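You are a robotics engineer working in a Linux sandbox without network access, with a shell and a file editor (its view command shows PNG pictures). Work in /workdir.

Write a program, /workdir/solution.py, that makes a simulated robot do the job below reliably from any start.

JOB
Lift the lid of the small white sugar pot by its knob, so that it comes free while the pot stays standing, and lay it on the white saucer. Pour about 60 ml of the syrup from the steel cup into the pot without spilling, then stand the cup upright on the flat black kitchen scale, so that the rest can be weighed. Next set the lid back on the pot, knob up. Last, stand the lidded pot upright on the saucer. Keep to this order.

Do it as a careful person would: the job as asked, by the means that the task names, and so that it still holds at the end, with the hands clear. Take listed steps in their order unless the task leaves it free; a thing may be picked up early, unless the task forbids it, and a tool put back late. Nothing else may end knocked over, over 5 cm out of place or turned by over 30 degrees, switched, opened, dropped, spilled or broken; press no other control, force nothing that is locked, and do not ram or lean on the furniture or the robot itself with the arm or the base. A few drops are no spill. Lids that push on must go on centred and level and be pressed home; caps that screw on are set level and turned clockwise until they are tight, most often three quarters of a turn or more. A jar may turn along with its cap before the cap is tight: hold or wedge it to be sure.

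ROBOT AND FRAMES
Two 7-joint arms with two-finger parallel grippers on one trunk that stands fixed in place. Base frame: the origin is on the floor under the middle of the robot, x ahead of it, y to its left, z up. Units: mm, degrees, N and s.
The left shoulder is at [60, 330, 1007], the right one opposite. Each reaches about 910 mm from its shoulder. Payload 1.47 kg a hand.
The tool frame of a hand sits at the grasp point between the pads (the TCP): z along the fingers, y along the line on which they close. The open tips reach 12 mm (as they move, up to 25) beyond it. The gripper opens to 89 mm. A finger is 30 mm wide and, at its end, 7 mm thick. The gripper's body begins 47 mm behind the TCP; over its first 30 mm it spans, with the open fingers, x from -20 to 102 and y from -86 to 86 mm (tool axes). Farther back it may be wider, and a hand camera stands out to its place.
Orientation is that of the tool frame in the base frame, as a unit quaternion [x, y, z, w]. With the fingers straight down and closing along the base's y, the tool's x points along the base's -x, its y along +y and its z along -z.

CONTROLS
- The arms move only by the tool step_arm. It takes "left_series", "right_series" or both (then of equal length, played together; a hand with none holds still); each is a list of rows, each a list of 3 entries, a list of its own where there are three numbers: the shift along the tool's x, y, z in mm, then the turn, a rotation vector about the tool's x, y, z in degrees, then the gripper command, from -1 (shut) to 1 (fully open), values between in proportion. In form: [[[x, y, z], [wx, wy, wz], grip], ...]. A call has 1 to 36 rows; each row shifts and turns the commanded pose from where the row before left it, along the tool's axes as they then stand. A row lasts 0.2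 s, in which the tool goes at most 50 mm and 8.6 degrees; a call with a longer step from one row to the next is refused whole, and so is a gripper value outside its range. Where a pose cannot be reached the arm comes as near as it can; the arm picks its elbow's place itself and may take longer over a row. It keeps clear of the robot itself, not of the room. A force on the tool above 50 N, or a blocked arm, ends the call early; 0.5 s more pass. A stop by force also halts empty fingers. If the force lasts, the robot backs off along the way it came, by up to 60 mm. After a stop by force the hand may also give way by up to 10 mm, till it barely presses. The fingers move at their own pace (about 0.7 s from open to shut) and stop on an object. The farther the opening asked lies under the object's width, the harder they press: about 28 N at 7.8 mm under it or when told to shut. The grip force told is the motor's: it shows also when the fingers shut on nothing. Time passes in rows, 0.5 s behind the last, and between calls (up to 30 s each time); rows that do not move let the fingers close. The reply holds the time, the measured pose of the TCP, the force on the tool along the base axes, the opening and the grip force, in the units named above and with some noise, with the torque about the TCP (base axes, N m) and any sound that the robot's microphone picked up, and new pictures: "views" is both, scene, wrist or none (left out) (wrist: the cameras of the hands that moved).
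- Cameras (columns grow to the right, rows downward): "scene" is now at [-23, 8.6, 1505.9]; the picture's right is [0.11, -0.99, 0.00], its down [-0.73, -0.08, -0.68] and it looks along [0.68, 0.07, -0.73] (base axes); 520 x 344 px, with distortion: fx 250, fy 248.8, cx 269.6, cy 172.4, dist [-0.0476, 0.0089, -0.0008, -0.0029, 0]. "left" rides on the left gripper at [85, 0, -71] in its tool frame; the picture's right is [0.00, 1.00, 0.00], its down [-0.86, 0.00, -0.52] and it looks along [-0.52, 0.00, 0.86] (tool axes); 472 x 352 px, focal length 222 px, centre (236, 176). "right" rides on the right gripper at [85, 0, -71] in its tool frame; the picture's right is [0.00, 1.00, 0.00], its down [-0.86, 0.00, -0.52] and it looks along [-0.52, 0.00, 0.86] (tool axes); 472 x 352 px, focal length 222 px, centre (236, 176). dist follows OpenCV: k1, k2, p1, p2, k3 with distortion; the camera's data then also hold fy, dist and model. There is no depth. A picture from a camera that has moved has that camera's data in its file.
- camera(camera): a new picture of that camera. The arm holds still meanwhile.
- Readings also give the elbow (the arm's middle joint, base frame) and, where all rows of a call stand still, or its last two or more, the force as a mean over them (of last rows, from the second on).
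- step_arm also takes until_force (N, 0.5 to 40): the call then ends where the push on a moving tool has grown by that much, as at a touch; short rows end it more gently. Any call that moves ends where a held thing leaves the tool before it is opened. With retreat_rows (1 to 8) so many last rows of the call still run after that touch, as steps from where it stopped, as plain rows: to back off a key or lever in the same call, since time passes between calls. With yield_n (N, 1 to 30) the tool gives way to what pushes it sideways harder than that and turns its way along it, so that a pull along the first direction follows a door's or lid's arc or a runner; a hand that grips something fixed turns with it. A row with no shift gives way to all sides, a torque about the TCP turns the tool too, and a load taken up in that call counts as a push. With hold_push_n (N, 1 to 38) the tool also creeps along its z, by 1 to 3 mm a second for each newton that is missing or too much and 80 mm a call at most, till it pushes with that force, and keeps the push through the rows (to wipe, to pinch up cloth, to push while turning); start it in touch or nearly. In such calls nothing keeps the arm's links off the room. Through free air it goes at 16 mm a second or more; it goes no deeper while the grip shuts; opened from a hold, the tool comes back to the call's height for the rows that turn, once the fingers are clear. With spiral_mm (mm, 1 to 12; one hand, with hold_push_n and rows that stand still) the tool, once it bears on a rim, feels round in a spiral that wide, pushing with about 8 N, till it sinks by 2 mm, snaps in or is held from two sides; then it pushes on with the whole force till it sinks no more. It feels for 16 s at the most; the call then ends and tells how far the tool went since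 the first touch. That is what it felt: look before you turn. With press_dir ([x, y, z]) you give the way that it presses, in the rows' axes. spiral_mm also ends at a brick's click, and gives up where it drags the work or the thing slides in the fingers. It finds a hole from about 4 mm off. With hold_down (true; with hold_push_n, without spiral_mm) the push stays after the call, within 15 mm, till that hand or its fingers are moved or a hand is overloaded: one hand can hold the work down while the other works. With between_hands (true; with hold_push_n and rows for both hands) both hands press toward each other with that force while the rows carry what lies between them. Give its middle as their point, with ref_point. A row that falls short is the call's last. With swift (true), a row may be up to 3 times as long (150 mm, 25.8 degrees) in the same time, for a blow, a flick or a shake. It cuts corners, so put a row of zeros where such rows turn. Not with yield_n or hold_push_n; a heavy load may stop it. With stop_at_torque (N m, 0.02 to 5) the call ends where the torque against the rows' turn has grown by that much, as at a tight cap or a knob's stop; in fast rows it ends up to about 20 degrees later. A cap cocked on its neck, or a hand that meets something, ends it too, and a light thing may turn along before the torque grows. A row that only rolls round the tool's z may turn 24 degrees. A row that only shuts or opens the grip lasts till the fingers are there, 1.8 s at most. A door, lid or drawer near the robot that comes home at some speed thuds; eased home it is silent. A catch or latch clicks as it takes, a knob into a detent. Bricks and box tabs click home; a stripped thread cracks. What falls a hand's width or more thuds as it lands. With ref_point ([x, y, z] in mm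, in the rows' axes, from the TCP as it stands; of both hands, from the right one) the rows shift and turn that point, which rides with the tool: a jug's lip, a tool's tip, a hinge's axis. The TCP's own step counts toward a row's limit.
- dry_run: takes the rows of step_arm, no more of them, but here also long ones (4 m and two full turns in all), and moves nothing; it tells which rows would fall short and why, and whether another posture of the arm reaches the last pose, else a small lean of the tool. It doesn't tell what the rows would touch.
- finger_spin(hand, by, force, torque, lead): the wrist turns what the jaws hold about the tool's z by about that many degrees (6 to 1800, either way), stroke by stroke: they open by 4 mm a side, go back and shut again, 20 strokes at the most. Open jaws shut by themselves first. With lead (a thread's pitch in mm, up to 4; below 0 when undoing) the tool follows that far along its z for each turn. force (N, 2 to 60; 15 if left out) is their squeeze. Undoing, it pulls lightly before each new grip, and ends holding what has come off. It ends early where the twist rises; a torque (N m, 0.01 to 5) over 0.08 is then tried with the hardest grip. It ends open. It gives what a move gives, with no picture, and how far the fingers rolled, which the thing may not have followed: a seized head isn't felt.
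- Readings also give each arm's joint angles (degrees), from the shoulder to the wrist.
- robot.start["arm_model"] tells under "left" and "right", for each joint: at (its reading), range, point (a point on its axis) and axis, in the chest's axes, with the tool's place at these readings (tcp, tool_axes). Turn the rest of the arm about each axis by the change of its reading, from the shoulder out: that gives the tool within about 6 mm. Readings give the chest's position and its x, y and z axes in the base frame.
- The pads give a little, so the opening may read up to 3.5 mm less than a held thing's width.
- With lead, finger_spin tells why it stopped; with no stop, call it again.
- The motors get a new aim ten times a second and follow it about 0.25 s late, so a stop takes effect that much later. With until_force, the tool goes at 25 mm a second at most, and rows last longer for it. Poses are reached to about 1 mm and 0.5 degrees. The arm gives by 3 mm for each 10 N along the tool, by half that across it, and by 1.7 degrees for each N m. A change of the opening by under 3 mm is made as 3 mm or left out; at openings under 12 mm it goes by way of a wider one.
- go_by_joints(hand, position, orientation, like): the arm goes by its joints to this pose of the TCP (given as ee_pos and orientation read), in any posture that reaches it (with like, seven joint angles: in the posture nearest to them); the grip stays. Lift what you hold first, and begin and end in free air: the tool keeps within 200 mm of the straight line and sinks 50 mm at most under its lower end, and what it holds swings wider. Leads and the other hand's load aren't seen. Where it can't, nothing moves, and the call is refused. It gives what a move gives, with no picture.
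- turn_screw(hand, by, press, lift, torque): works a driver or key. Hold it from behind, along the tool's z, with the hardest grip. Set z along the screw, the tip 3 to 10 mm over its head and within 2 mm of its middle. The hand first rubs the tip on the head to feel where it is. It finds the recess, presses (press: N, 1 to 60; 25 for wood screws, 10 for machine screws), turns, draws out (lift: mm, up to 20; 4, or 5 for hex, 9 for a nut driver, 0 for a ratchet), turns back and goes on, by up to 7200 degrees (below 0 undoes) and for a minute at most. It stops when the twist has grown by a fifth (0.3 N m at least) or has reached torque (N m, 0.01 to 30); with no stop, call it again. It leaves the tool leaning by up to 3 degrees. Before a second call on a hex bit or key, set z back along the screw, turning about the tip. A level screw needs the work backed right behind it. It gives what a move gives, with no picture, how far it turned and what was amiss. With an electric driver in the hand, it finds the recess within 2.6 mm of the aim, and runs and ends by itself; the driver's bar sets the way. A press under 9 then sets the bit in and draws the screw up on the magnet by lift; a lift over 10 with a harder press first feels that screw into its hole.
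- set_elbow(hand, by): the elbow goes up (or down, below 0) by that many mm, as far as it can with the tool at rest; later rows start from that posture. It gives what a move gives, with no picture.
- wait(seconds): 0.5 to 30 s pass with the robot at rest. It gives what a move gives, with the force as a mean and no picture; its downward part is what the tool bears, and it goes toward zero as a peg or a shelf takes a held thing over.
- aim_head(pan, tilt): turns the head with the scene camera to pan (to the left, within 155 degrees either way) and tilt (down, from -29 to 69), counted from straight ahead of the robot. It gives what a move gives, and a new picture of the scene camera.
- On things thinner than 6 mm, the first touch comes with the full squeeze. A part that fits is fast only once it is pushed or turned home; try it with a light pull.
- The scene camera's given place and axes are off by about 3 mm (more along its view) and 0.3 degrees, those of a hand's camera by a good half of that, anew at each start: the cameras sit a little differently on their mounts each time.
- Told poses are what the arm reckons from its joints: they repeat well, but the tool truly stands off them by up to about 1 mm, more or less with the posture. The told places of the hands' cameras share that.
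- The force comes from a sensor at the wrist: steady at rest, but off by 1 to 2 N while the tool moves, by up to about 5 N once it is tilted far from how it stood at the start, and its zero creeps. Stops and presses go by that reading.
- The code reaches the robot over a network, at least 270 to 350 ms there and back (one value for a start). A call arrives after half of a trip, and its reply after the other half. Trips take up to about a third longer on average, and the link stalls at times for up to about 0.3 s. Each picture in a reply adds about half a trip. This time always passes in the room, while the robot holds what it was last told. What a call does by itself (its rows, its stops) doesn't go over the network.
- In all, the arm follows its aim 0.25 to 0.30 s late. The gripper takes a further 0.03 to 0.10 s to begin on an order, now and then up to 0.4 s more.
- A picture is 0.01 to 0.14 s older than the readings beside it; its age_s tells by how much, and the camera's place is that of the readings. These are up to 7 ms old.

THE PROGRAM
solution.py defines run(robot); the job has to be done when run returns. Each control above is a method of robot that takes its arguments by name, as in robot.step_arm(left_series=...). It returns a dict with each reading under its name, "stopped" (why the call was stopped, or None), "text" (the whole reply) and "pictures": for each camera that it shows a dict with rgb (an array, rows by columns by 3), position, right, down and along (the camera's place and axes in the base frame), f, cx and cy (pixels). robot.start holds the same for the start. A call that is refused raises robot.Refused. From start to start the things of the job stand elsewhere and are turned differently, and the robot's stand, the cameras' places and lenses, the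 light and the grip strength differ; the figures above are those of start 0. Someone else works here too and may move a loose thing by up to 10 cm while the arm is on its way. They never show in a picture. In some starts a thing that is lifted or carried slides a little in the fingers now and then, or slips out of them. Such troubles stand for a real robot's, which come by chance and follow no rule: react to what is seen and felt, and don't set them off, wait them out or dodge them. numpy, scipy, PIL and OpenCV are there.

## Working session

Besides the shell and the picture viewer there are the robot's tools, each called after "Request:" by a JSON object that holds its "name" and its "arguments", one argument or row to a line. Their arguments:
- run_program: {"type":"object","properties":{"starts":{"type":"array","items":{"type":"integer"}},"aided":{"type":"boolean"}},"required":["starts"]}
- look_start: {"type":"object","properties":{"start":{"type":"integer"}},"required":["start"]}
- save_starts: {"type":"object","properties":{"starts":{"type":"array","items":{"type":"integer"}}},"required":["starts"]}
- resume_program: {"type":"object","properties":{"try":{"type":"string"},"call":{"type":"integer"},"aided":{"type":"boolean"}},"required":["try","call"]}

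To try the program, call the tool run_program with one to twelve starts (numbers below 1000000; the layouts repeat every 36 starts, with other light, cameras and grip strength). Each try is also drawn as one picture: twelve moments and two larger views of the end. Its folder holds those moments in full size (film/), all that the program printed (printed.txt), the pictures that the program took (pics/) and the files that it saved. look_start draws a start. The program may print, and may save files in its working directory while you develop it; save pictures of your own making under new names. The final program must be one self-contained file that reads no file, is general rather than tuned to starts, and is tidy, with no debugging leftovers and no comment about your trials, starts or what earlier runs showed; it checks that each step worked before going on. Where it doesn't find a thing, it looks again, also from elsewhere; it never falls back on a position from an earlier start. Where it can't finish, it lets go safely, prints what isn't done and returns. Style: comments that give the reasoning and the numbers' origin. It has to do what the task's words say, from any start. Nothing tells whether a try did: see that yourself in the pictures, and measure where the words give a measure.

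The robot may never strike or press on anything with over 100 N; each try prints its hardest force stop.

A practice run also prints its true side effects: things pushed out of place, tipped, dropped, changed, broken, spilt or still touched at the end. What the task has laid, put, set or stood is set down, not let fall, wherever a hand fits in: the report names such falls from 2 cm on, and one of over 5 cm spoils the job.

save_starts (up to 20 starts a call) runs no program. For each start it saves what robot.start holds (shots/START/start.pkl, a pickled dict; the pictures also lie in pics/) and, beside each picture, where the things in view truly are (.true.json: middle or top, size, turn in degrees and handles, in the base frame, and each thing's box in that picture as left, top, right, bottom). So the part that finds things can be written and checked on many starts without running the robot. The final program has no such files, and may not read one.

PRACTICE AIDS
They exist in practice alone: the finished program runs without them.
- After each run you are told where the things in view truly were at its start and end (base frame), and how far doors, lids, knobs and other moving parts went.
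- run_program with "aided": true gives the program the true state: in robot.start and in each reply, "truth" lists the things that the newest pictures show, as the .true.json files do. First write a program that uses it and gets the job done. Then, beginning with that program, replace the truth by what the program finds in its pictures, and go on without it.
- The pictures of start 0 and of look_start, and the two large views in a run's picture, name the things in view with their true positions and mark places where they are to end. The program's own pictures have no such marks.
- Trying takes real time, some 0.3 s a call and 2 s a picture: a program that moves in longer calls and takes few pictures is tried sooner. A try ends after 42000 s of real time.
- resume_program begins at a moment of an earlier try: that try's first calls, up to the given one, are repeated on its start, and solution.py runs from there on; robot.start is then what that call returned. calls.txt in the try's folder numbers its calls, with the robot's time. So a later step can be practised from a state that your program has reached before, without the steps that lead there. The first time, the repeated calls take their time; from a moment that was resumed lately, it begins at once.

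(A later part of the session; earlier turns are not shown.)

```bash
cd /workdir/dev; ls; wc -l p*.py; cat build.sh; cat p1_head.py
```

```text
build.sh
data.py
dev_tail.py
disp.py
e1.py
e2.py
e3.py
e4.py
e5.py
mk.sh
mont.py
p1_head.py
p2_see.py
p3_cup.py
p4_arm.py
p5_job.py
p5_old.py
pics.py
recs.py
see.py
t1.py
t10.py
t11.py
t12.py
t13.py
t14.py
t15.py
t16.py
t17.py
t18.py
t19.py
t2.py
t20.py
t21.py
t3.py
t4.py
t5.py
t6.py
t7.py
t8.py
t9.py
vt.py
xlib.py
  110 p1_head.py
  330 p2_see.py
   67 p3_cup.py
  250 p4_arm.py
  671 p5_job.py
  478 p5_old.py
   11 pics.py
 1917 total
#!/bin/bash
cd /workdir/dev
cat p1_head.py p2_see.py p3_cup.py p4_arm.py p5_job.py > ../solution.py
[ "$1" = dev ] && cat dev_tail.py >> ../solution.py
python3 -c "exec(open('../solution.py').read())" && wc -l ../solution.py
"""Pour 60 ml of syrup into the sugar pot: lid off, pour, cup on the scale, lid on, pot on the saucer.

Things are found by matching their known outlines to the edges in the pictures: first roughly
with the head camera and both hand cameras, then again from close by before every grasp and
every setting down, since they may be moved meanwhile. The syrup is metered by geometry: the
hand's camera reads the level in the held cup, and the cup is tilted to the angle at which it
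can keep only the wanted rest.

Units are mm, degrees, N and ml, in the base frame unless said otherwise. The sizes of the
things were measured in calibrated pictures; those of the hand and arm are from the data sheet.
"""
import copy
import itertools

import cv2
import numpy as np
from scipy.spatial.transform import Rotation, Slerp

UP = np.array([0.0, 0.0, 1.0])
FLAT = np.array([1.0, 1.0, 0.0])

# The things. Heights count from a thing's foot.
COUNTER_Z = 900.0
POT_HEIGHT, POT_RIM_R, POT_MOUTH_R = 65.0, 39.2, 35.2
POT_BELLY_R, POT_BELLY_Z = 44.5, 30.0
LID_R, LID_EDGE_Z = 39.2, 9.0        # the lid's foot is its flange, which sinks into the pot
KNOB_R, KNOB_Z, KNOB_WIDTH = 9.2, 32.0, 19.5
LID_HEIGHT = 36.0
LID_ON_POT, LID_ON_SAUCER = 58.0, 6.0    # height of the lid's foot over that of its support
SAUCER_R, SAUCER_HEIGHT, WELL_R, WELL_Z = 75.0, 19.5, 31.5, 5.0
CUP_HEIGHT, CUP_R = 85.0, 36.8
SCALE_LENGTH, SCALE_WIDTH, SCALE_HEIGHT, SCALE_CORNER = 217.0, 167.0, 18.0, 20.0
DISPLAY_AT, PAN_AT = 86.0, -18.0     # along the scale from its middle
DISPLAY_SIZE = 25.6, 62.0

# The hand, in the tool frame.
OPEN = 88.8
CAMERA_AT = np.array([85.0, 0.0, -71.0])
CAMERA_AXES = np.array([[0, 1, 0], [-0.855, 0, -0.5185], [-0.5185, 0, 0.855]])


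def unit(v):
    return v / np.linalg.norm(v, axis=-1, keepdims=True)


def toward(azimuth):
    a = np.radians(azimuth)
    return np.stack([np.cos(a), np.sin(a), 0 * a], -1)


def azimuth_of(v):
    return float(np.degrees(np.arctan2(v[1], v[0])))


def apart(a, b):
    """Horizontal distance."""
    return float(np.hypot(a[0] - b[0], a[1] - b[1]))


def turn(vector):
    return Rotation.from_rotvec(vector, degrees=True).as_matrix()


def level(foot, fourth=0.0):
    """A pose: the foot, a fourth number that depends on the shape, and the two slopes of the axis."""
    return np.array([*foot[:3], fourth, 0.0, 0.0])


def axes_of(slopes):
    return unit(np.concatenate([slopes, np.ones_like(slopes[..., :1])], -1))


def swing(start, end):
    """The shortest turn from one direction to another."""
    return Rotation.align_vectors([end], [start])[0].as_matrix()


def tip_reach(width):
    """How far the fingertips lie beyond the TCP: they swing on 55 mm links, from 12 to 25 mm."""
    return np.sqrt(55.0 ** 2 - (width / 2 - 8.9) ** 2) - 30.0


def grid(*axes):
    return np.stack(np.meshgrid(*axes, indexing="ij"), -1).reshape(-1, len(axes))


def span(half, step):
    n = int(half / step)
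    return np.arange(-n, n + 1) * float(step)


def in_parts(score, rows):
    """Scores many rows, in parts that OpenCV can take."""
    return np.hstack([score(part) for part in np.array_split(rows, len(rows) // 4000 + 1)])


def climb(score, start, steps, rounds=5):
    """Pattern search for the nearest maximum; score takes a batch of parameter rows."""
    best, steps = np.array(start, float), np.array(steps, float)
    moves = np.array(list(itertools.product(*[(0, -1, 1) if s else (0,) for s in steps])))
    for _ in range(rounds):
        for _ in range(6):
            scores = score(best + moves * steps)
            k = scores.argmax()
            best = best + moves[k] * steps
            if k == 0:
                break
        steps = steps / 2
    return best, float(scores[k])
```

```bash
cd /workdir/dev; cat p4_arm.py
```

```text
# ---------------------------------------------------------------- the arms

class Trouble(Exception):
    """A step went wrong; it can be tried again after a fresh look."""


def aimed(heading, pitch):
    """Tool axes with the fingers leaning from straight down toward heading, the camera ahead.

    So the camera looks down on the work, and the last joint is in the middle of its range.
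    """
    ahead, c, s = toward(heading), np.cos(np.radians(pitch)), np.sin(np.radians(pitch))
    x, z = c * ahead + s * UP, s * ahead - c * UP
    return np.column_stack([x, np.cross(z, x), z])


def backed(pose, distance):
    """The pose drawn back along the fingers."""
    return pose[0] - distance * pose[1][:, 2], pose[1]


def hand_points(width):
    """Points on the underside of the hand and wrist, in the tool frame."""
    tip, inner = tip_reach(width), width / 2
    half = np.concatenate([
        grid((-15, 0, 15), (inner, inner + 7), tip - np.arange(0, 30, 9)),    # finger
        grid((-16, 16), (inner, inner + 22), tip - np.arange(27, 60, 10)),    # knuckle
        grid((-20, 20), np.linspace(0, 86, 7), (-47, -62, -77)),              # links
        grid((-40,), (0, 25, 50), np.arange(-90, -200, -20))])                # body
    return np.concatenate([half, half * [1, -1, 1]])


class Hand:
    # From the arm's model: the wrist point is 247 mm behind the TCP and 76 mm off the tool's
    # axis, and can get 649 mm from the shoulder.
    WRIST_BACK, WRIST_OFF, ARM = 246.7, 76.0, 649.0

    def __init__(self, robot, side):
        self.robot, self.side = robot, side
        self.outward = 1 if side == "left" else -1
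        self.shoulder = np.add(robot.start["chest position"],
                               robot.start["arm_model"][side]["point"][0])
        self.command = 1.0
        self.mount_error, self.mount_views = np.zeros(3), []
        self.grasp = None    # how it holds what it holds
        self.slipped = False
        self.tare = 0.0      # the upward force that it read before it took that
        self.parked = False
        self.read(robot.start)

    def read(self, reply):
        self.pose = (np.array(reply[self.side + "_ee_pos"], float),
                     Rotation.from_quat(reply[self.side + "_orientation"]).as_matrix())
        self.width = reply[self.side + "_width"]
        self.force = reply[self.side + "_wrist_force"][2]
        self.joints = reply[self.side + "_joint angles"]
        return reply

    def heading_to(self, place):
        return azimuth_of(place[:3] - self.shoulder)

    def spare_reach(self, pose):
        z = pose[1][:, 2]
        back = pose[0] - self.WRIST_BACK * z - self.shoulder
        return self.ARM - np.hypot(back @ z, np.linalg.norm(np.cross(back, z)) - self.WRIST_OFF)

    def rows_through(self, poses):
        """One row from each pose to the next, beginning where the hand is."""
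        return [[(a[1].T @ (b[0] - a[0])).tolist(),
                 Rotation.from_matrix(a[1].T @ b[1]).as_rotvec(degrees=True).tolist(), self.command]
                for a, b in zip([self.pose, *poses], poses)]

    def paced(self, poses, speed, spin):
        """The way through poses cut into rows of at most speed mm and spin degrees, with soft ends."""
        places = np.array([p for p, _ in [self.pose, *poses]])
        turns = Rotation.from_matrix([r for _, r in [self.pose, *poses]])
        lengths = np.maximum(np.linalg.norm(np.diff(places, axis=0), axis=1) / speed,
                             np.degrees((turns[:-1].inv() * turns[1:]).magnitude()) / spin)
        marks = np.append(0, np.cumsum(lengths + 1e-6))
        shares = np.ones(int(np.ceil(marks[-1])))
        if len(shares) > 2 and speed > 5:
            shares = np.concatenate([[0.4], shares, [0.4]])
        times = np.minimum(np.cumsum(shares) / shares.sum(), 1) * marks[-1]
        return list(zip(np.column_stack([np.interp(times, marks, c) for c in places.T]),
                        Slerp(marks, turns)(times).as_matrix()))

    def step(self, rows, **options):
        """Plays rows, and tells why they were stopped, if they were."""
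        self.parked = False
        reply = self.robot.step_arm(**{self.side + "_series": rows}, views="none", **options)
        return self.read(reply)["stopped"] or ""

    def move(self, poses, speed=40.0, spin=7.0, touch=None):
        """Goes through poses. With touch (N) it ends at a touch and tells whether there was one."""
        way, grasp = self.paced(poses, speed, spin), self.grasp
        # If the pot slips, the pads close on its lid and no stop is told. So it is carried in short
        # calls, and weighed once the pads have come down to the rim's width: it pulls with 3 to 4 N.
        weigh = grasp and grasp.name == "pot" and not touch
        count = 3 if weigh else 36
        for i in range(0, len(way), count):
            stopped = self.step(self.rows_through(way[i:i + count]),
                                **({"until_force": touch} if touch else {}))
            if grasp and ("left the tool" in stopped or self.width < grasp.least_width
                          or weigh and self.width < 2 * POT_RIM_R + 3 and not self.bears_pot()):
                self.slipped = True
                raise Trouble(f"the {grasp.name} slipped out of the fingers")
            if touch and "as much as was asked" in stopped:
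                return True
            if stopped:
                raise Trouble(stopped)
        if np.linalg.norm(self.pose[0] - poses[-1][0]) > 6:
            raise Trouble(f"the {self.side} arm fell short")
        return False

    def bears_pot(self):
        return self.tare - self.force > 1.8

    def rise(self, height, speed, touch=None):
        return self.move([(self.pose[0] + height * UP, self.pose[1])], speed, touch=touch)

    def can_follow(self, poses):
        try:
            reply = self.robot.dry_run(**{self.side + "_series": self.rows_through(poses)})
        except self.robot.Refused:
            return False
        return f"{self.side} hand would fall short" not in reply["text"]

    def grip(self, command):
        self.command = command
        self.step([[[0, 0, 0], [0, 0, 0], command]] * 2)

    def view(self):
        """A new picture, with the fingers masked out."""
        picture = self.robot.camera(camera=self.side)["pictures"][self.side]
        if len(self.mount_views) < 4 and self.width > OPEN - 0.5:    # four average out the grain
            self.mount_views.append(View(picture, self.width))
            self.mount_error = mount_error(self.mount_views)
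        return View(picture, self.width, self.mount_error)

    def raised(self, heading):
        """High over the near counter, where the camera overlooks it and the arm hides little."""
        return (self.shoulder * FLAT + 400 * toward(heading) + (COUNTER_Z + 350) * UP,
                aimed(heading, 45))

    def unfold(self, heading):
        """Goes to the raised pose by the joints, into the plain posture with the elbow up."""
        place, axes = self.raised(heading)
        self.read(self.robot.go_by_joints(
            hand=self.side, position=place.tolist(), like=[0, -40, 0, 125, 0, 50, 0],
            orientation=Rotation.from_matrix(axes).as_quat().tolist()))

    def travel(self, pose):
        """Goes to pose with the hand open, the fingertips above everything on the way."""
        self.command, safe = 1.0, COUNTER_Z + 150

        def risen(p):
            return backed(p, max(0, safe - p[0][2]) / -p[1][2, 2])

        self.move([risen(self.pose), risen(pose), pose])

    def wound_up(self):
        """The posture that the arm picks drifts, and may wind its rolling joints to their ends."""
        return np.abs(self.joints[2::2]).max() > 60

    def withdraw(self, heading):
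        """Goes to the raised pose, in the plain posture."""
        try:
            self.travel(self.raised(heading))
        except Trouble:
            return self.unfold(heading)
        if self.wound_up():
            self.unfold(heading)

    def park(self):
        if not self.parked:
            self.withdraw(25 * self.outward)
            self.parked = True


LID_BODY = [(33, 0), (LID_R, 7), (LID_R, LID_EDGE_Z)]


class Grasp:
    """How the hand stands to a held thing, whose frame has its origin at the foot, z along its
    axis and x toward the heading. body lists the thing's outline as (radius, height), and
    sag is the extra height at which it is carried because it may slide down."""

    def __init__(self, name, axes, offset, width, least_width, body, sag=0):
        self.name, self.axes, self.offset, self.sag = name, axes, offset, sag
        self.width, self.least_width = width, least_width
        self.body = np.concatenate([ring(z * UP[None], r, 20)[0][0] for r, z in body])

    def pose(self, foot, heading, tilt=np.eye(3)):
        frame = tilt @ turn(heading * UP)
        return foot[:3] + frame @ self.offset, frame @ self.axes

    def thing_at(self, pose):
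        """The thing's foot and frame when the hand is at pose."""
        frame = pose[1] @ self.axes.T
        return pose[0] - frame @ self.offset, frame

    def learn(self, pose, foot, axis=None):
        """Takes over where the thing is seen to be in the hand."""
        _, frame = self.thing_at(pose)
        if axis is not None:
            frame = swing(frame[:, 2], axis) @ frame
        self.axes, self.offset = frame.T @ pose[1], frame.T @ (pose[0] - foot)

    def of_lid_alone(self):
        """What is left of the pot's grasp when the pot has dropped from under its lid. By then,
        the lid has gone down with it by some 20 mm, to the pads' tips."""
        return Grasp("lid", self.axes, self.offset - (LID_ON_POT - 20) * UP, 2 * LID_R,
                     self.least_width, LID_BODY)

    def body_at(self, pose):
        foot, frame = self.thing_at(pose)
        return self.body @ frame.T + foot

    def points_at(self, pose):
        return np.concatenate([self.body_at(pose), hand_points(self.width) @ pose[1].T + pose[0]])


def knob_grasp(pitch):
    """The knob sits as deep between the pads as lets their lower corner miss the lid's dome,
    which is 12 mm under the knob's middle."""
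    axes, p = aimed(0, pitch), np.radians(pitch)
    depth = min((12.0 - 10 * np.sin(p)) / np.cos(p), 9.0)
    offset = KNOB_Z * UP + axes @ [5, 0, depth - tip_reach(KNOB_WIDTH)]
    return Grasp("lid", axes, offset, KNOB_WIDTH, 8.0, LID_BODY)


def cup_grasp(pitch):
    """The tapered cup touches the pads only at their upper edges, and when tilted it swings about
    these points if they lie far over its weight. So it is held near the fingertips, 12 mm ahead
    of the TCP, and as low as leaves 4 mm between its rim and the palm, 47 mm behind the TCP."""
    axes, p = aimed(0, pitch), np.radians(pitch)
    under_rim = min((43 - (CUP_R - 12) * np.sin(p)) / np.cos(p), 42.0)
    body = [(CUP_R - CUP_TAPER * d, CUP_HEIGHT - d) for d in np.linspace(0, CUP_HEIGHT, 12)]
    return Grasp("cup", axes, np.array([-12, 0, CUP_HEIGHT - under_rim]), 70.0, 58.0, body)


def pot_grasp(pitch):
    """The belly is as wide as the open hand, so the fingertips' lower corners close on the shoulder
    over it, where the pot is 85 mm wide. On that slope it may slide down by 13 mm, until the pads
    lie on the rim."""
    axes = aimed(0, pitch)
    offset = np.array([-1, 0, 37.5]) - axes @ [-12, 0, 14]
    body = [(30, 0), (40, 14), (POT_BELLY_R, POT_BELLY_Z), (LID_R, 67)]
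    return Grasp("pot", axes, offset, 84.0, 70.0, body, 9)
```

```bash
cd /workdir/dev; sed -n 1,340p p5_job.py
```

```text
# ---------------------------------------------------------------- knowing where things are

SURE = 0.55      # from close by, a true outline scores over 0.6 and other edges under 0.5
LIKELY = 0.42    # enough at the place where the thing was last seen
MOVED = 130.0    # how far around its last place a thing is looked for: it may be moved by 10 cm

# What a thing may stand on: (name, within what radius, how high in its middle, rise per mm outward).
ON_SCALE = ("scale", 95, SCALE_HEIGHT, 0)
SUPPORTS = {"lid": [("pot", 35, LID_ON_POT + 2, 0.2), ("saucer", 70, LID_ON_SAUCER, 0.16), ON_SCALE],
            "pot": [("saucer", 70, WELL_Z, 0.16), ON_SCALE],
            "cup": [("saucer", 70, WELL_Z, 0.16), ON_SCALE]}


class Things:
    """The poses of the things that stand on their own: not held ones, nor the lid on the pot."""

    def __init__(self):
        self.shapes = {"scale": SCALE, "saucer": SAUCER, "cup": CUP, "pot": LIDDED_POT, "lid": LID}
        self.poses = {}
        self.fallen = set()    # these may lean on something

    def foot(self, name):
        return self.poses[name][:3]

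    def pan(self):
        return self.foot("scale") + PAN_AT * toward(self.poses["scale"][3]) + SCALE_HEIGHT * UP

    def resting(self, name, pose):
        """The pose of a thing that stands level at pose's place, on whatever is there."""
        z = COUNTER_Z
        for other, radius, height, slope in reversed(SUPPORTS.get(name, ())):
            if other in self.poses and apart(pose, self.poses[other]) < radius:
                z = self.poses[other][2] + height + slope * apart(pose, self.poses[other])
        return level([*pose[:2], z], pose[3] if name == "scale" else 0)

    def without_twins(self, view, name):
        """Pot, lid and cup have nearly the same diameter, so each is sought with the others masked."""
        for twin, radius in (("pot", POT_RIM_R), ("cup", CUP_R)):
            if twin == name or twin not in self.poses or name not in SUPPORTS:
                continue
            if (name, twin) != ("lid", "pot") or looks_open(view, self.poses["pot"]):
                top = self.foot(twin) + self.shapes[twin].height * UP
                view = view.without(ring(top[None], radius, 16)[0][0])
        return view

    def survey(self, views, name):
        """Looks for a thing on the whole counter; tells whether it showed."""
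        middle = np.array([520.0, 130.0, COUNTER_Z])    # with 620 mm, all that is in reach
        others = [p for n, p in self.poses.items() if n != name and "lid" not in (n, name)]
        for score, pose in search(views, self.shapes[name], middle, 620, 8):
            if score > 0.44 and all(apart(pose, p) > 60 for p in others):    # from afar, scores are low
                self.poses[name] = pose
                return True
        return False

    def spot(self, view, name, need=0.6, sure=SURE):
        """Looks for a thing at its last place, where the share need of it has to be in sight, and
        then around it. Tells how far it is from the last place, or None."""
        shape, last = self.shapes[name], self.poses[name]
        wide = self.without_twins(view, name)
        if name in self.fallen:
            pose, score = settle_leaning(wide, shape, last, 4, 0.1, need)
        else:
            pose, score, _ = settle(view, shape, self.resting(name, last), 7, need)
        if score < 0.7:
            far_pose, far_score = max(self.matches_around(wide, name), key=lambda m: m[1])
            if far_score > max(sure, score + 0.08):
                pose, score = far_pose, far_score
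        if score < LIKELY:
            return None
        self.poses[name] = pose
        if name in self.fallen:
            flat = self.resting(name, pose)
            if np.hypot(*pose[4:]) < 0.05 and abs(pose[2] - flat[2]) < 3:
                self.poses[name] = flat
        return apart(pose, last)

    def matches_around(self, view, name):
        """(pose, score) of what looks like a thing near its last place, at each height there is."""
        shape, last = self.shapes[name], self.poses[name]
        supports = [self.poses[s[0]] for s in SUPPORTS.get(name, ()) if s[0] in self.poses]
        heights = {self.resting(name, p)[2] for p in supports if apart(p, last) < MOVED + 60}
        for z in heights | {COUNTER_Z} | ({COUNTER_Z + 20} if name in self.fallen else set()):
            for _, pose in search([view], shape, np.append(last[:2], z), MOVED, 3):
                if name in self.fallen:
                    yield settle_leaning(view, shape, pose, 8, 0.6)
                else:
                    yield settle(view, shape, self.resting(name, pose), 4)[:2]

    def notice_moves(self, view, but):
        """Follows those other things whose places are in full sight and empty."""
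        for name, shape in self.shapes.items():
            if name != but and name in self.poses and name not in self.fallen:
                _, score, seen = settle(view, shape, self.resting(name, self.poses[name]), 7)
                if seen > 0.7 and score < LIKELY:
                    self.spot(view, name, sure=0.68)

    def lift_needed(self, points, margin, but=None):
        """How far the points must rise to clear the counter and the things by margin."""
        lid = [(LID_R, 13), (22, 21), (10, LID_HEIGHT)]
        steps = {"pot": [(POT_BELLY_R, 45), (42, 52), (POT_RIM_R, POT_HEIGHT)], "lid": lid,
                 "saucer": [(SAUCER_R, SAUCER_HEIGHT + 1)], "cup": [(CUP_R, CUP_HEIGHT)],
                 "scale": [(135, SCALE_HEIGHT + 3)]}    # each thing as discs of (radius, top)
        if self.shapes["pot"] is LIDDED_POT:
            steps["pot"] += [(r, z + LID_ON_POT) for r, z in lid]
        floor = np.full(len(points), COUNTER_Z)
        for name, pose in self.poses.items():
            if name != but:
                distance = np.hypot(*(points[:, :2] - pose[:2]).T)
                for radius, top in steps[name]:
                    floor = np.maximum(floor, (pose[2] + top) * (distance < radius + margin))
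        return float((floor + margin - points[:, 2]).max())


# ---------------------------------------------------------------- taking, carrying and setting down

def reach_cost(hand, poses):
    """Nothing for poses well within reach, growing as the arm gets stretched."""
    spare = min(hand.spare_reach(pose) for pose in poses)
    return max(0.0, 35 - spare) if spare > 3 else np.inf


class Handling:
    def __init__(self, robot):
        self.robot = robot
        self.hands = [Hand(robot, "left"), Hand(robot, "right")]
        self.things = Things()
        self.taken_from = None

    def use(self, hand):
        for other in self.hands:
            if other is not hand:
                other.park()
        return hand

    def overview(self, names):
        """Finds things on the whole counter with all three cameras, turning them on if need be."""
        for pan, *headings in ((8, -5, 10), (35, 45, 40), (-15, -30, -20)):
            for hand, heading in zip(self.hands, headings):
                hand.withdraw(heading)
            views = [View(self.robot.aim_head(pan=pan, tilt=42)["pictures"]["scene"])]
            views += [hand.view() for hand in self.hands]
            names = [name for name in names if not self.things.survey(views, name)]
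            if not names:
                return
        raise Trouble("not found: " + ", ".join(names))

    def find(self, hand, name, pose_for):
        """Looks at a thing from close by, then from farther back, then for it on the whole counter.

        pose_for gives the hand's pose at the thing. Gives the view in which it showed.
        """
        if hand.wound_up():
            hand.withdraw(0)
        for attempt, back in enumerate((120, 220, 120)):
            if attempt == 2:
                self.overview([name])
                self.use(hand)
            for _ in range(3):
                hand.travel(backed(pose_for(self.things.poses[name]), back))
                view = hand.view()
                self.things.notice_moves(view, name)
                off = self.things.spot(view, name)
                if off is None:
                    break
                if off < 25:    # else look again from straight above
                    return view
        raise Trouble(f"the {name} isn't to be found")

    def look_at(self, hand, name):
        def pose_for(pose):
            height = self.things.shapes[name].height + (90 if name == "scale" else 20)    # it's large
            poses = [(pose[:3] + height * UP, aimed(hand.heading_to(pose), p)) for p in range(25, 65, 5)]
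            return next((p for p in poses if hand.spare_reach(p) > 10), poses[-1])

        return self.find(hand, name, pose_for)

    def pose_on(self, name, grasp, heading, pose=None):
        """The hand's pose for a grasp of a thing; that of the knob also serves on the lidded pot."""
        pose = self.things.poses[name] if pose is None else pose
        axis = axes_of(pose[4:])
        return grasp.pose(pose[:3] + (grasp.name != name) * LID_ON_POT * axis, heading, swing(UP, axis))

    def free_heading(self, hand, grasp, name):
        """(cost, heading) of the best way to reach in for a thing; the cost is inf if none is."""
        options = []
        for off in span(105 if name in self.things.fallen else 60, 15):
            heading = hand.heading_to(self.things.foot(name)) + off
            pose = self.pose_on(name, grasp, heading)
            points = hand_points(OPEN) @ pose[1].T
            way = np.concatenate([points + backed(pose, d)[0] for d in (0, 20, 40)])
            room = sum(self.things.lift_needed(way, m, name) <= 0 for m in (3, 6, 10))
            cost = (reach_cost(hand, [pose, (pose[0] + 35 * UP, pose[1])]) + abs(off) / 10
                    + 30 * abs(pose[1][2, 1]))    # a hand rolled to its side is awkward
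            options.append((cost + (np.inf, 20, 6, 0)[room], heading))
        return min(options)

    def transfer_plan(self, name, make_grasp, goal, hands):
        """The hand, grasp and heading that suit both ends of a transfer best, tried out dry."""
        options = []
        for hand, pitch in itertools.product(hands, range(10, 60, 5)):
            grasp = make_grasp(pitch)
            cost, heading = self.free_heading(hand, grasp, name)
            start = self.pose_on(name, grasp, heading)
            end = grasp.pose(goal + 25 * UP, hand.heading_to(goal))
            # At a pitch of 25 degrees the camera looks nearly straight down.
            lean = np.degrees(np.arccos(-start[1][2, 2]))
            cost += reach_cost(hand, [end]) + (abs(pitch - 25) + max(lean - 40, 0)) / 2
            options.append((cost, hand, grasp, heading, [backed(start, 120), start, end]))
        return first_feasible(options, f"the {grasp.name}")

    def take(self, hand, name, plan, last_look=45):
        """Closes the hand on a thing, looking at it again on the way in and before the fingers shut.

        plan gives the grasp and heading for the thing's present place.
        """
        things = self.things
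        for _ in range(4):
            planned = things.poses[name]
            _, grasp, heading = plan([hand])
            self.find(hand, name, lambda pose: self.pose_on(name, grasp, heading, pose))
            if apart(planned, things.poses[name]) > 25:
                continue
            for back, speed, slack in ((last_look, 20, 8), (0, 4, 4)):
                touched = hand.move([backed(self.pose_on(name, grasp, heading), back)], speed,
                                    touch=None if back else 6)
                off = things.spot(hand.view(), name, 0.35)
                if touched or off is None or off > slack:
                    hand.move([backed(hand.pose, 110 - back)], 20)
                    break
            else:
                pose = self.pose_on(name, grasp, heading)
                if np.linalg.norm(pose[0] - hand.pose[0]) > 1.5:
                    hand.move([pose], 2)
                hand.tare = hand.force
                hand.grip(-1.0)
                if abs(hand.width - grasp.width) > 7:
                    self.let_go(hand)
                    continue
                foot, side = grasp.thing_at(pose)[0], hand.pose[1][:, 1]
                # The fingers have centred it between them.
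                grasp.learn(hand.pose, foot - side * (side @ (foot - grasp.thing_at(hand.pose)[0])))
                hand.grasp, self.taken_from = grasp, foot
                things.fallen.discard(grasp.name)
                things.poses.pop(grasp.name, None)
                if grasp.name == "lid":
                    things.shapes["pot"] = OPEN_POT
                hand.rise(10, 3)    # straight up, till a lid's flange is out of the pot
                return
        raise Trouble(f"couldn't take the {grasp.name}")

    def carry(self, hand, goal, heading, speed=18.0):
        """Takes the held thing to over goal, upright and only as high as the things under it ask,
        so that it doesn't fall far if it slips."""
        grasp = hand.grasp
        foot, frame = grasp.thing_at(hand.pose)
        start = azimuth_of(frame[:, 0])
        shares = np.linspace(0, 1, int(apart(foot, goal) / 8) + 2)
        feet = (foot + shares[:, None] * (goal[:3] - foot)) * FLAT
        headings = start + shares * ((heading - start + 180) % 360 - 180)
        heights = np.array([self.things.lift_needed(grasp.points_at(grasp.pose(f, h)), 11)
                            for f, h in zip(feet, headings)]) + grasp.sag
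        heights[-1] = max(heights[-1], goal[2])
        # Rise and sink at 45 degrees, and begin one step before an obstacle.
        gaps = np.linalg.norm(feet[:, None] - feet, axis=-1)
        heights = (heights - np.maximum(gaps - 9, 0)).max(1)
        hand.move([grasp.pose(f + z * UP, h) for f, z, h in zip(feet, heights, headings)], speed, 4)

    def bring(self, hand, name, goal_for, short, speed=18.0):
        """Carries the held thing toward another until that shows, and is where it was expected.

        It looks from short mm before goal_for(), as the load hides what is under it; if that
        fails, from higher and farther back. Gives the heading to go on with, and the view.
        """
        for back, up in ((short, 0), (short + 40, 40), (short + 60, 120)):
            for _ in range(3):
                goal = goal_for()
                heading = hand.heading_to(goal)
                self.carry(hand, goal - back * toward(heading) + up * UP, heading, speed)
                view = hand.view()
                past_load = view.without(hand.grasp.body_at(hand.pose))
                self.things.notice_moves(past_load, name)
                off = self.things.spot(past_load, name, 0.4)
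                if off is None:
                    break
                if off < 15:
                    return heading, view
        raise Trouble(f"the {name} isn't where it was")

    @staticmethod
    def measure_held_lid(hand, view):
        """Takes over where the lid, or the pot under it, now sits in the fingers."""
        rise, heights = {"lid": (0, (-8, 8)), "pot": (LID_ON_POT, (-25, 2))}[hand.grasp.name]
        foot, score = find_held_lid(view, hand.grasp.thing_at(hand.pose)[0] + rise * UP, heights)
        if score > 0.45:
            hand.grasp.learn(hand.pose, foot - rise * UP)

    def lower(self, hand, goal, heading, under=5):
        """Carries the held thing over goal and lowers it until it touches, to at most under mm
        below it. Tells how high over goal that is, or None without a touch."""
        self.carry(hand, goal, heading, 10)
        start = goal + (12 + hand.grasp.sag) * UP
        if hand.grasp.thing_at(hand.pose)[0][2] > start[2] + 2:
            hand.move([hand.grasp.pose(start, heading)], 8)
        if not hand.move([hand.grasp.pose(goal - under * UP, heading)], 1.5, touch=3.5):
            return None
        return hand.grasp.thing_at(hand.pose)[0][2] - goal[2]

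    @staticmethod
    def let_go(hand):
        hand.grasp, hand.slipped = None, False
        hand.grip(1.0)
        hand.move([backed(hand.pose, 25)], 8)
        hand.move([backed(hand.pose, 95)], 25)

    def put(self, hand, goal, heading, tolerance):
        """Stands the held thing at goal, and lets go only if it rests at the right height."""
        over = self.lower(hand, goal, heading)
        if over is None or abs(over) > tolerance:
            raise Trouble(f"the {hand.grasp.name} doesn't come to rest where it should")
        self.things.poses[hand.grasp.name] = level(goal)
        self.let_go(hand)

    def free_spot(self, hand):
        """A place near the hand for what it holds. Between the things there is counter for sure."""
        grasp = hand.grasp
        foot, _ = grasp.thing_at(hand.pose)
        corners = [self.taken_from[:2]] + [pose[:2] for pose in self.things.poses.values()]
        options = []
        for a, b in itertools.combinations(corners, 2):
            for place in np.linspace([*a, COUNTER_Z], [*b, COUNTER_Z], 9):
                pose = grasp.pose(place, hand.heading_to(place))
                room = sum(self.things.lift_needed(grasp.points_at(pose), m) <= m + 1 for m in (5, 15, 30))
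                options.append((apart(place, foot) + (9000, 300, 100, 0)[room]
                                + 5 * reach_cost(hand, [pose]), place))
        return min(options, key=lambda o: o[0])[1]

    def note_fall(self, hand):
        """Enters the held thing as standing under the hand, perhaps leaning."""
```

```bash
cd /workdir/dev; sed -n 340,680p p5_job.py
```

```text
        """Enters the held thing as standing under the hand, perhaps leaning."""
        things, name = self.things, hand.grasp.name
        things.poses[name] = things.resting(name, hand.grasp.thing_at(hand.pose)[0])
        things.fallen |= {name} - {"cup"}    # the cup's one ring wouldn't tell a lean

    def keep_lid_alone(self, hand):
        """After the pot has slipped: if its lid has come off in the pads, goes on holding that."""
        things, pot_hold = self.things, hand.grasp
        if pot_hold.name != "pot" or hand.width < pot_hold.least_width or hand.bears_pot():
            return
        self.note_fall(hand)
        hand.grasp, view = pot_hold.of_lid_alone(), hand.view()
        self.measure_held_lid(hand, view)
        if hand.grasp.thing_at(hand.pose)[0][2] < things.foot("pot")[2] + POT_HEIGHT - 2:
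            hand.grasp = pot_hold    # the flange is still in the pot
        else:
            things.shapes["pot"], hand.slipped = OPEN_POT, False
            things.spot(view.without(hand.grasp.body_at(hand.pose)), "pot", 0.4)

    def leave_here(self, hand):
        """Gives a thing up where it is, without letting fall what may still hang in the pads."""
        self.note_fall(hand)
        hand.grasp = None
        hand.grip(-1.0)
        if hand.width < 4:
            hand.rise(40, 8)    # shut fingers may hang inside it
        else:
            lowest = hand.pose[0][2] + (hand_points(hand.width) @ hand.pose[1][2]).min()
            self.succeeds(lambda: hand.rise(COUNTER_Z + 4 - lowest, 1.5, touch=3.5))
        self.let_go(hand)

    def free_hand(self, hand):
        """After trouble: sets down what the hand has, and looks where things have come to rest."""
        names = {hand.grasp.name}
        if hand.slipped:
            self.keep_lid_alone(hand)
            names.add(hand.grasp.name)
        if not hand.slipped:
            place = self.free_spot(hand)
            self.succeeds(lambda: self.put(hand, place, hand.heading_to(place), 20))
        if hand.grasp:
            self.leave_here(hand)
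        for name in sorted(names, reverse=True):    # the pot first, to tell the lid from it
            self.look_at(hand, name)

    def succeeds(self, action):
        try:
            action()
            return True
        except (Trouble, self.robot.Refused) as trouble:
            print("Trouble:", trouble)
            return False


def first_feasible(options, what):
    """Hand, grasp and heading of the cheapest option whose poses the arm can follow."""
    for cost, hand, grasp, heading, poses in sorted(options, key=lambda o: o[0])[:10]:
        if np.isfinite(cost) and hand.can_follow(poses):
            return hand, grasp, heading
    raise Trouble(f"no arm can take {what} where it has to go")


# ---------------------------------------------------------------- the job

WANTED, CLOSE_ENOUGH = 60.0, 3.0    # ml
POUR_TILTS = (0, 20, 36, 52, 70)    # enough to try a pour out dry


def passes(a, b, point, distance):
    """Whether the straight way from a to b comes within distance of point."""
    return min(apart(p, point) for p in np.linspace(a[:2], b[:2], 30)) < distance


class Job(Handling):
    full = left_over = None    # syrup in the cup, at first and at the last look

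    def find_everything(self):
        for hand, heading in zip(self.hands, (-5, 10)):
            hand.unfold(heading)
        self.things.poses.clear()
        self.overview(["cup", "saucer", "scale", "pot"])

    def fetch(self, name, make_grasp, support, height, last_look=45):
        """Takes a thing that is to stand on support, at height over its foot. Gives the hand."""
        def plan(hands):
            return self.transfer_plan(name, make_grasp, self.things.foot(support) + height * UP, hands)

        hand = self.use(plan(self.hands)[0])
        if apart(self.things.foot(name), self.things.foot(support)) > 60:    # else it is covered
            self.look_at(hand, support)
        self.take(hand, name, plan, last_look)
        return hand

    def check_on_saucer(self, hand, name, within):
        view = hand.view()
        if any(self.things.spot(view, n) is None for n in ("saucer", name)):
            raise Trouble(f"the {name} isn't to be seen on the saucer")
        if apart(self.things.foot(name), self.things.foot("saucer")) > within:
            raise Trouble(f"the {name} isn't in the middle of the saucer")

    def lid_to_saucer(self):
        def seat():
            return self.things.foot("saucer") + LID_ON_SAUCER * UP

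        name = "lid" if "lid" in self.things.poses else "pot"
        hand = self.fetch(name, knob_grasp, "saucer", LID_ON_SAUCER)
        heading, view = self.bring(hand, "saucer", seat, 0)
        self.measure_held_lid(hand, view)
        self.put(hand, seat(), heading, 6)
        self.check_on_saucer(hand, "lid", 20)
        if not looks_open(self.look_at(hand, "pot"), self.things.poses["pot"]):
            raise Trouble("the pot isn't to be seen standing open")

    def lid_to_pot(self):
        def seat():
            return self.things.foot("pot") + LID_ON_POT * UP

        name = "lid" if "lid" in self.things.poses else "pot"
        hand = self.fetch(name, knob_grasp, "pot", LID_ON_POT)
        # The flange has under 2 mm of play, so later tries aim a little to each side.
        for aside, azimuth in ((0, 0), (1.3, 180), (1.3, 0), (1.3, 90), (1.3, -90)):
            heading, view = self.bring(hand, "pot", lambda: seat() + 18 * UP, 75)
            self.measure_held_lid(hand, view)
            over = self.lower(hand, seat() + aside * toward(heading + azimuth), heading)
            if over is not None and over < 3.2:    # on the rim it would stand 5 to 7 mm higher
                break
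        else:
            raise Trouble("the lid doesn't sink into the pot")
        self.things.shapes["pot"] = LIDDED_POT
        self.let_go(hand)
        view = hand.view()
        if self.things.spot(view, "pot") is None or looks_open(view, self.things.poses["pot"]):
            raise Trouble("the lid isn't to be seen on the pot")

    def pot_to_saucer(self):
        def seat():
            return self.things.foot("saucer") + WELL_Z * UP

        if "lid" in self.things.poses:    # it has come off in a slip
            self.lid_to_pot()
        hand = self.fetch("pot", pot_grasp, "saucer", WELL_Z, 30)
        heading, view = self.bring(hand, "saucer", seat, 55, 14)
        self.measure_held_lid(hand, view)
        self.put(hand, seat(), heading, 15)    # it may yet slide in the fingers
        self.check_on_saucer(hand, "pot", 10)

    def pour_pose(self, grasp, way, tilt, onset=50):
        """The hand's pose at a tilt; way is (heading, azimuth toward which the cup tilts).

        The cup starts upright beside the pot and leans in, so that well before the onset of the
        flow its lip is 2 mm past the pot's middle: stream and drips cling back along the wall.
        It is always as low as clears the pot by 8 mm.
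        """
        heading, azimuth = way
        d = toward(azimuth)
        lean = turn(tilt * np.cross(UP, d))
        back = np.interp(tilt, [0, onset - 14], [POT_BELLY_R + 14, -2])
        foot = self.things.foot("pot") - back * d - lean @ (CUP_R * d + CUP_HEIGHT * UP)
        lift = self.things.lift_needed(grasp.points_at(grasp.pose(foot, heading, lean)), 8, "cup")
        return grasp.pose(foot + lift * UP, heading, lean)

    def pour_ways(self, hand, grasp, cup):
        """Ways to pour as (cost, way, poses), best first.

        The cup tilts some 65 degrees off the hand's heading. Tilted ahead, it would swing back
        between the pads; straight to the side, drips would run over the lower finger.
        """
        pot, ways = self.things.foot("pot"), []
        for side, slant, off in itertools.product((1, -1), (65, 72, 50), span(40, 20)):
            azimuth = hand.heading_to(pot) + side * 90 + off
            way = azimuth - side * slant, azimuth
            poses = [self.pour_pose(grasp, way, tilt) for tilt in POUR_TILTS]
            start = grasp.thing_at(poses[0])[0]
            lip = grasp.body_at(poses[3])[:20, 2].min()
            # Lifting the cup across the pot, to it or on to the scale, is best avoided.
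            crossings = sum(passes(start, end, pot, 90) for end in (cup, self.things.pan()))
            cost = (reach_cost(hand, poses) + abs(slant - 66) / 2 + abs(off) / 8 + 8 * crossings
                    + (lip - COUNTER_Z - 85) / 3)
            ways.append((cost, way, poses))
        return sorted((w for w in ways if np.isfinite(w[0])), key=lambda w: w[0])

    def cup_plan(self, hands):
        """The hand, grasp and heading for the cup, tried out dry as far as the scale."""
        options, pan = [], self.things.pan()
        for hand, pitch in itertools.product(hands, (45, 38, 52, 58, 64)):
            grasp = cup_grasp(pitch)
            cost, heading = self.free_heading(hand, grasp, "cup")
            start = self.pose_on("cup", grasp, heading)
            end = grasp.pose(pan + 15 * UP, hand.heading_to(pan))
            cost += reach_cost(hand, [end]) + abs(pitch - 45) / 2
            if np.isfinite(cost):
                options += [(cost + more, hand, grasp, heading,
                             [backed(start, 120), start, *poses, *poses[2::-2], end])
                            for more, _, poses in self.pour_ways(hand, grasp, self.things.foot("cup"))[:2]]
        return first_feasible(options, "the cup")

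    def take_cup(self):
        hand = self.use(self.cup_plan(self.hands)[0])
        self.look_at(hand, "scale")
        self.take(hand, "cup", self.cup_plan, 60)
        return hand

    def read_held_cup(self, hand):
        """Measures the nearly upright cup in the hand, and the syrup in it."""
        for _ in range(3):
            self.robot.wait(seconds=1.5)    # the surface comes to rest
            foot, frame = hand.grasp.thing_at(hand.pose)
            rim, axis, depth, *scores = read_cup(hand.view(), foot + CUP_HEIGHT * frame[:, 2])
            if min(scores) < 0.4:
                continue
            hand.grasp.learn(hand.pose, rim - CUP_HEIGHT * axis, axis)
            if axis[2] > np.cos(np.radians(4)):
                self.left_over = volume_at(depth)
                return
            self.carry(hand, foot, azimuth_of(frame[:, 0]))    # rights it
        raise Trouble("the syrup's level can't be read")

    def still_in_place(self, hand, slack):
        """Whether the tilted cup's rim is within slack mm of its place, and the pot under it."""
        view = hand.view().without(hand.grasp.body_at(hand.pose))
        foot, frame = hand.grasp.thing_at(hand.pose)
        rim = foot + CUP_HEIGHT * frame[:, 2]
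        seen, score = find_rim(view, rim, frame[:, 2], 5)
        return (score > 0.4 and np.linalg.norm(seen - rim) < slack
                and looks_open(view, self.things.poses["pot"], 4))

    def tip(self, hand, way, last_tilt, slack):
        """Tilts the cup to last_tilt and back, checking on the way. Tells whether it got there."""
        grasp, onset = hand.grasp, tilt_keeping(self.left_over)

        def lean(start, end, speed, spin):
            tilts = np.linspace(start, end, int(abs(end - start) / 2) + 2)[1:]
            hand.move([self.pour_pose(grasp, way, t, onset) for t in tilts], speed, spin)

        tilt, fine = onset - 7, True
        lean(0, tilt, 12, 3)
        # About 3 degrees (15 ml) between two looks, slowly, so that the stream stays thin.
        for goal in np.linspace(onset, last_tilt, int((last_tilt - onset) / 3) + 2)[1:]:
            fine = self.still_in_place(hand, slack)
            if not fine:
                break
            lean(tilt, goal, 4, 0.7)
            tilt = goal
        if fine:
            self.robot.wait(seconds=4.0)    # the stream runs out
        lean(tilt, onset - 10, 10, 4)
        self.robot.wait(seconds=1.5)        # the last drop falls while the lip is over the pot
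        lean(onset - 10, 0, 12, 3)
        return fine

    def beside_pot(self, hand):
        """Brings the upright cup to where the pour starts, with the pot in sight. Gives the way."""
        for _ in range(4):
            ways = self.pour_ways(hand, hand.grasp, hand.grasp.thing_at(hand.pose)[0])
            _, way, poses = next((w for w in ways[:6] if hand.can_follow(w[2])), (0, None, None))
            if way is None:
                raise Trouble("the pot is out of reach for pouring")
            self.carry(hand, hand.grasp.thing_at(poses[0])[0], way[0], 14)
            view = hand.view().without(hand.grasp.body_at(hand.pose))
            self.things.notice_moves(view, "pot")
            off = self.things.spot(view, "pot", 0.4)
            if off is None:
                self.bring(hand, "pot", lambda: self.things.foot("pot"), 110, 14)
            elif off < 6:
                return way
        raise Trouble("the pot doesn't stay in its place")

    def syrup_to_pot(self):
        """Pours by the model, reads the level, and tops up by what is missing."""
        hand = self.take_cup()
        way, bias = None, 0.0
        # Each mm that the rim shifts in the fingers is about a degree of swing, or 4 ml.
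        for slack in (1.8, 2.5, 3, 4, 4, 4, 4):
            if way is None:
                way = self.beside_pot(hand)
                self.read_held_cup(hand)
            if self.full is None:
                self.full = self.left_over
            rest = max(self.full - WANTED, 0)
            if self.left_over < rest + CLOSE_ENOUGH:
                return
            before = hand.grasp.axes
            got_there = self.tip(hand, way, tilt_keeping(rest) + bias, slack)
            self.read_held_cup(hand)
            # What is left tells how far the tilt is off the model, unless the cup has swung.
            if not got_there:
                way = None
            elif Rotation.from_matrix(before.T @ hand.grasp.axes).magnitude() < np.radians(2.5):
                bias += min(tilt_keeping(rest) - tilt_keeping(self.left_over), 1.5)
        raise Trouble("the pouring doesn't get done")

    def cup_to_scale(self):
        things = self.things
        hand = next((h for h in self.hands if h.grasp), None) or self.take_cup()
        heading, _ = self.bring(hand, "scale", things.pan, 70, 14)
        self.read_held_cup(hand)
        self.put(hand, things.pan(), heading, 8)
        view = self.look_at(hand, "scale")
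        # Within 35 mm, the cup's whole foot is on the 140 mm pan.
        if things.spot(view, "cup") is None or apart(things.foot("cup"), things.pan()) > 35:
            raise Trouble("the cup isn't to be seen on the scale's pan")

    def attempt(self, step):
        """Runs a step, up to five times, freeing the hands between; tells whether it got done."""
        for _ in range(5):
            if self.succeeds(step):
                return True
            for hand in self.hands:
                if hand.grasp:
                    self.succeeds(lambda: self.free_hand(hand))
                self.succeeds(hand.park)
        return False

    def work(self):
        steps = [("finding the things", self.find_everything),
                 ("laying the lid on the saucer", self.lid_to_saucer),
                 ("pouring the syrup", self.syrup_to_pot),
                 ("standing the cup on the scale", self.cup_to_scale),
                 ("setting the lid on the pot", self.lid_to_pot),
                 ("standing the pot on the saucer", self.pot_to_saucer)]
        while steps and self.attempt(steps[0][1]):
            steps.pop(0)
        for hand in self.hands:
            self.succeeds(hand.park)
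        if steps:
            print("Not done:", ", ".join(what for what, _ in steps))
        else:
            print(f"Done, with about {self.full - self.left_over:.0f} ml poured.")


def run(robot):
    Job(robot).work()
```

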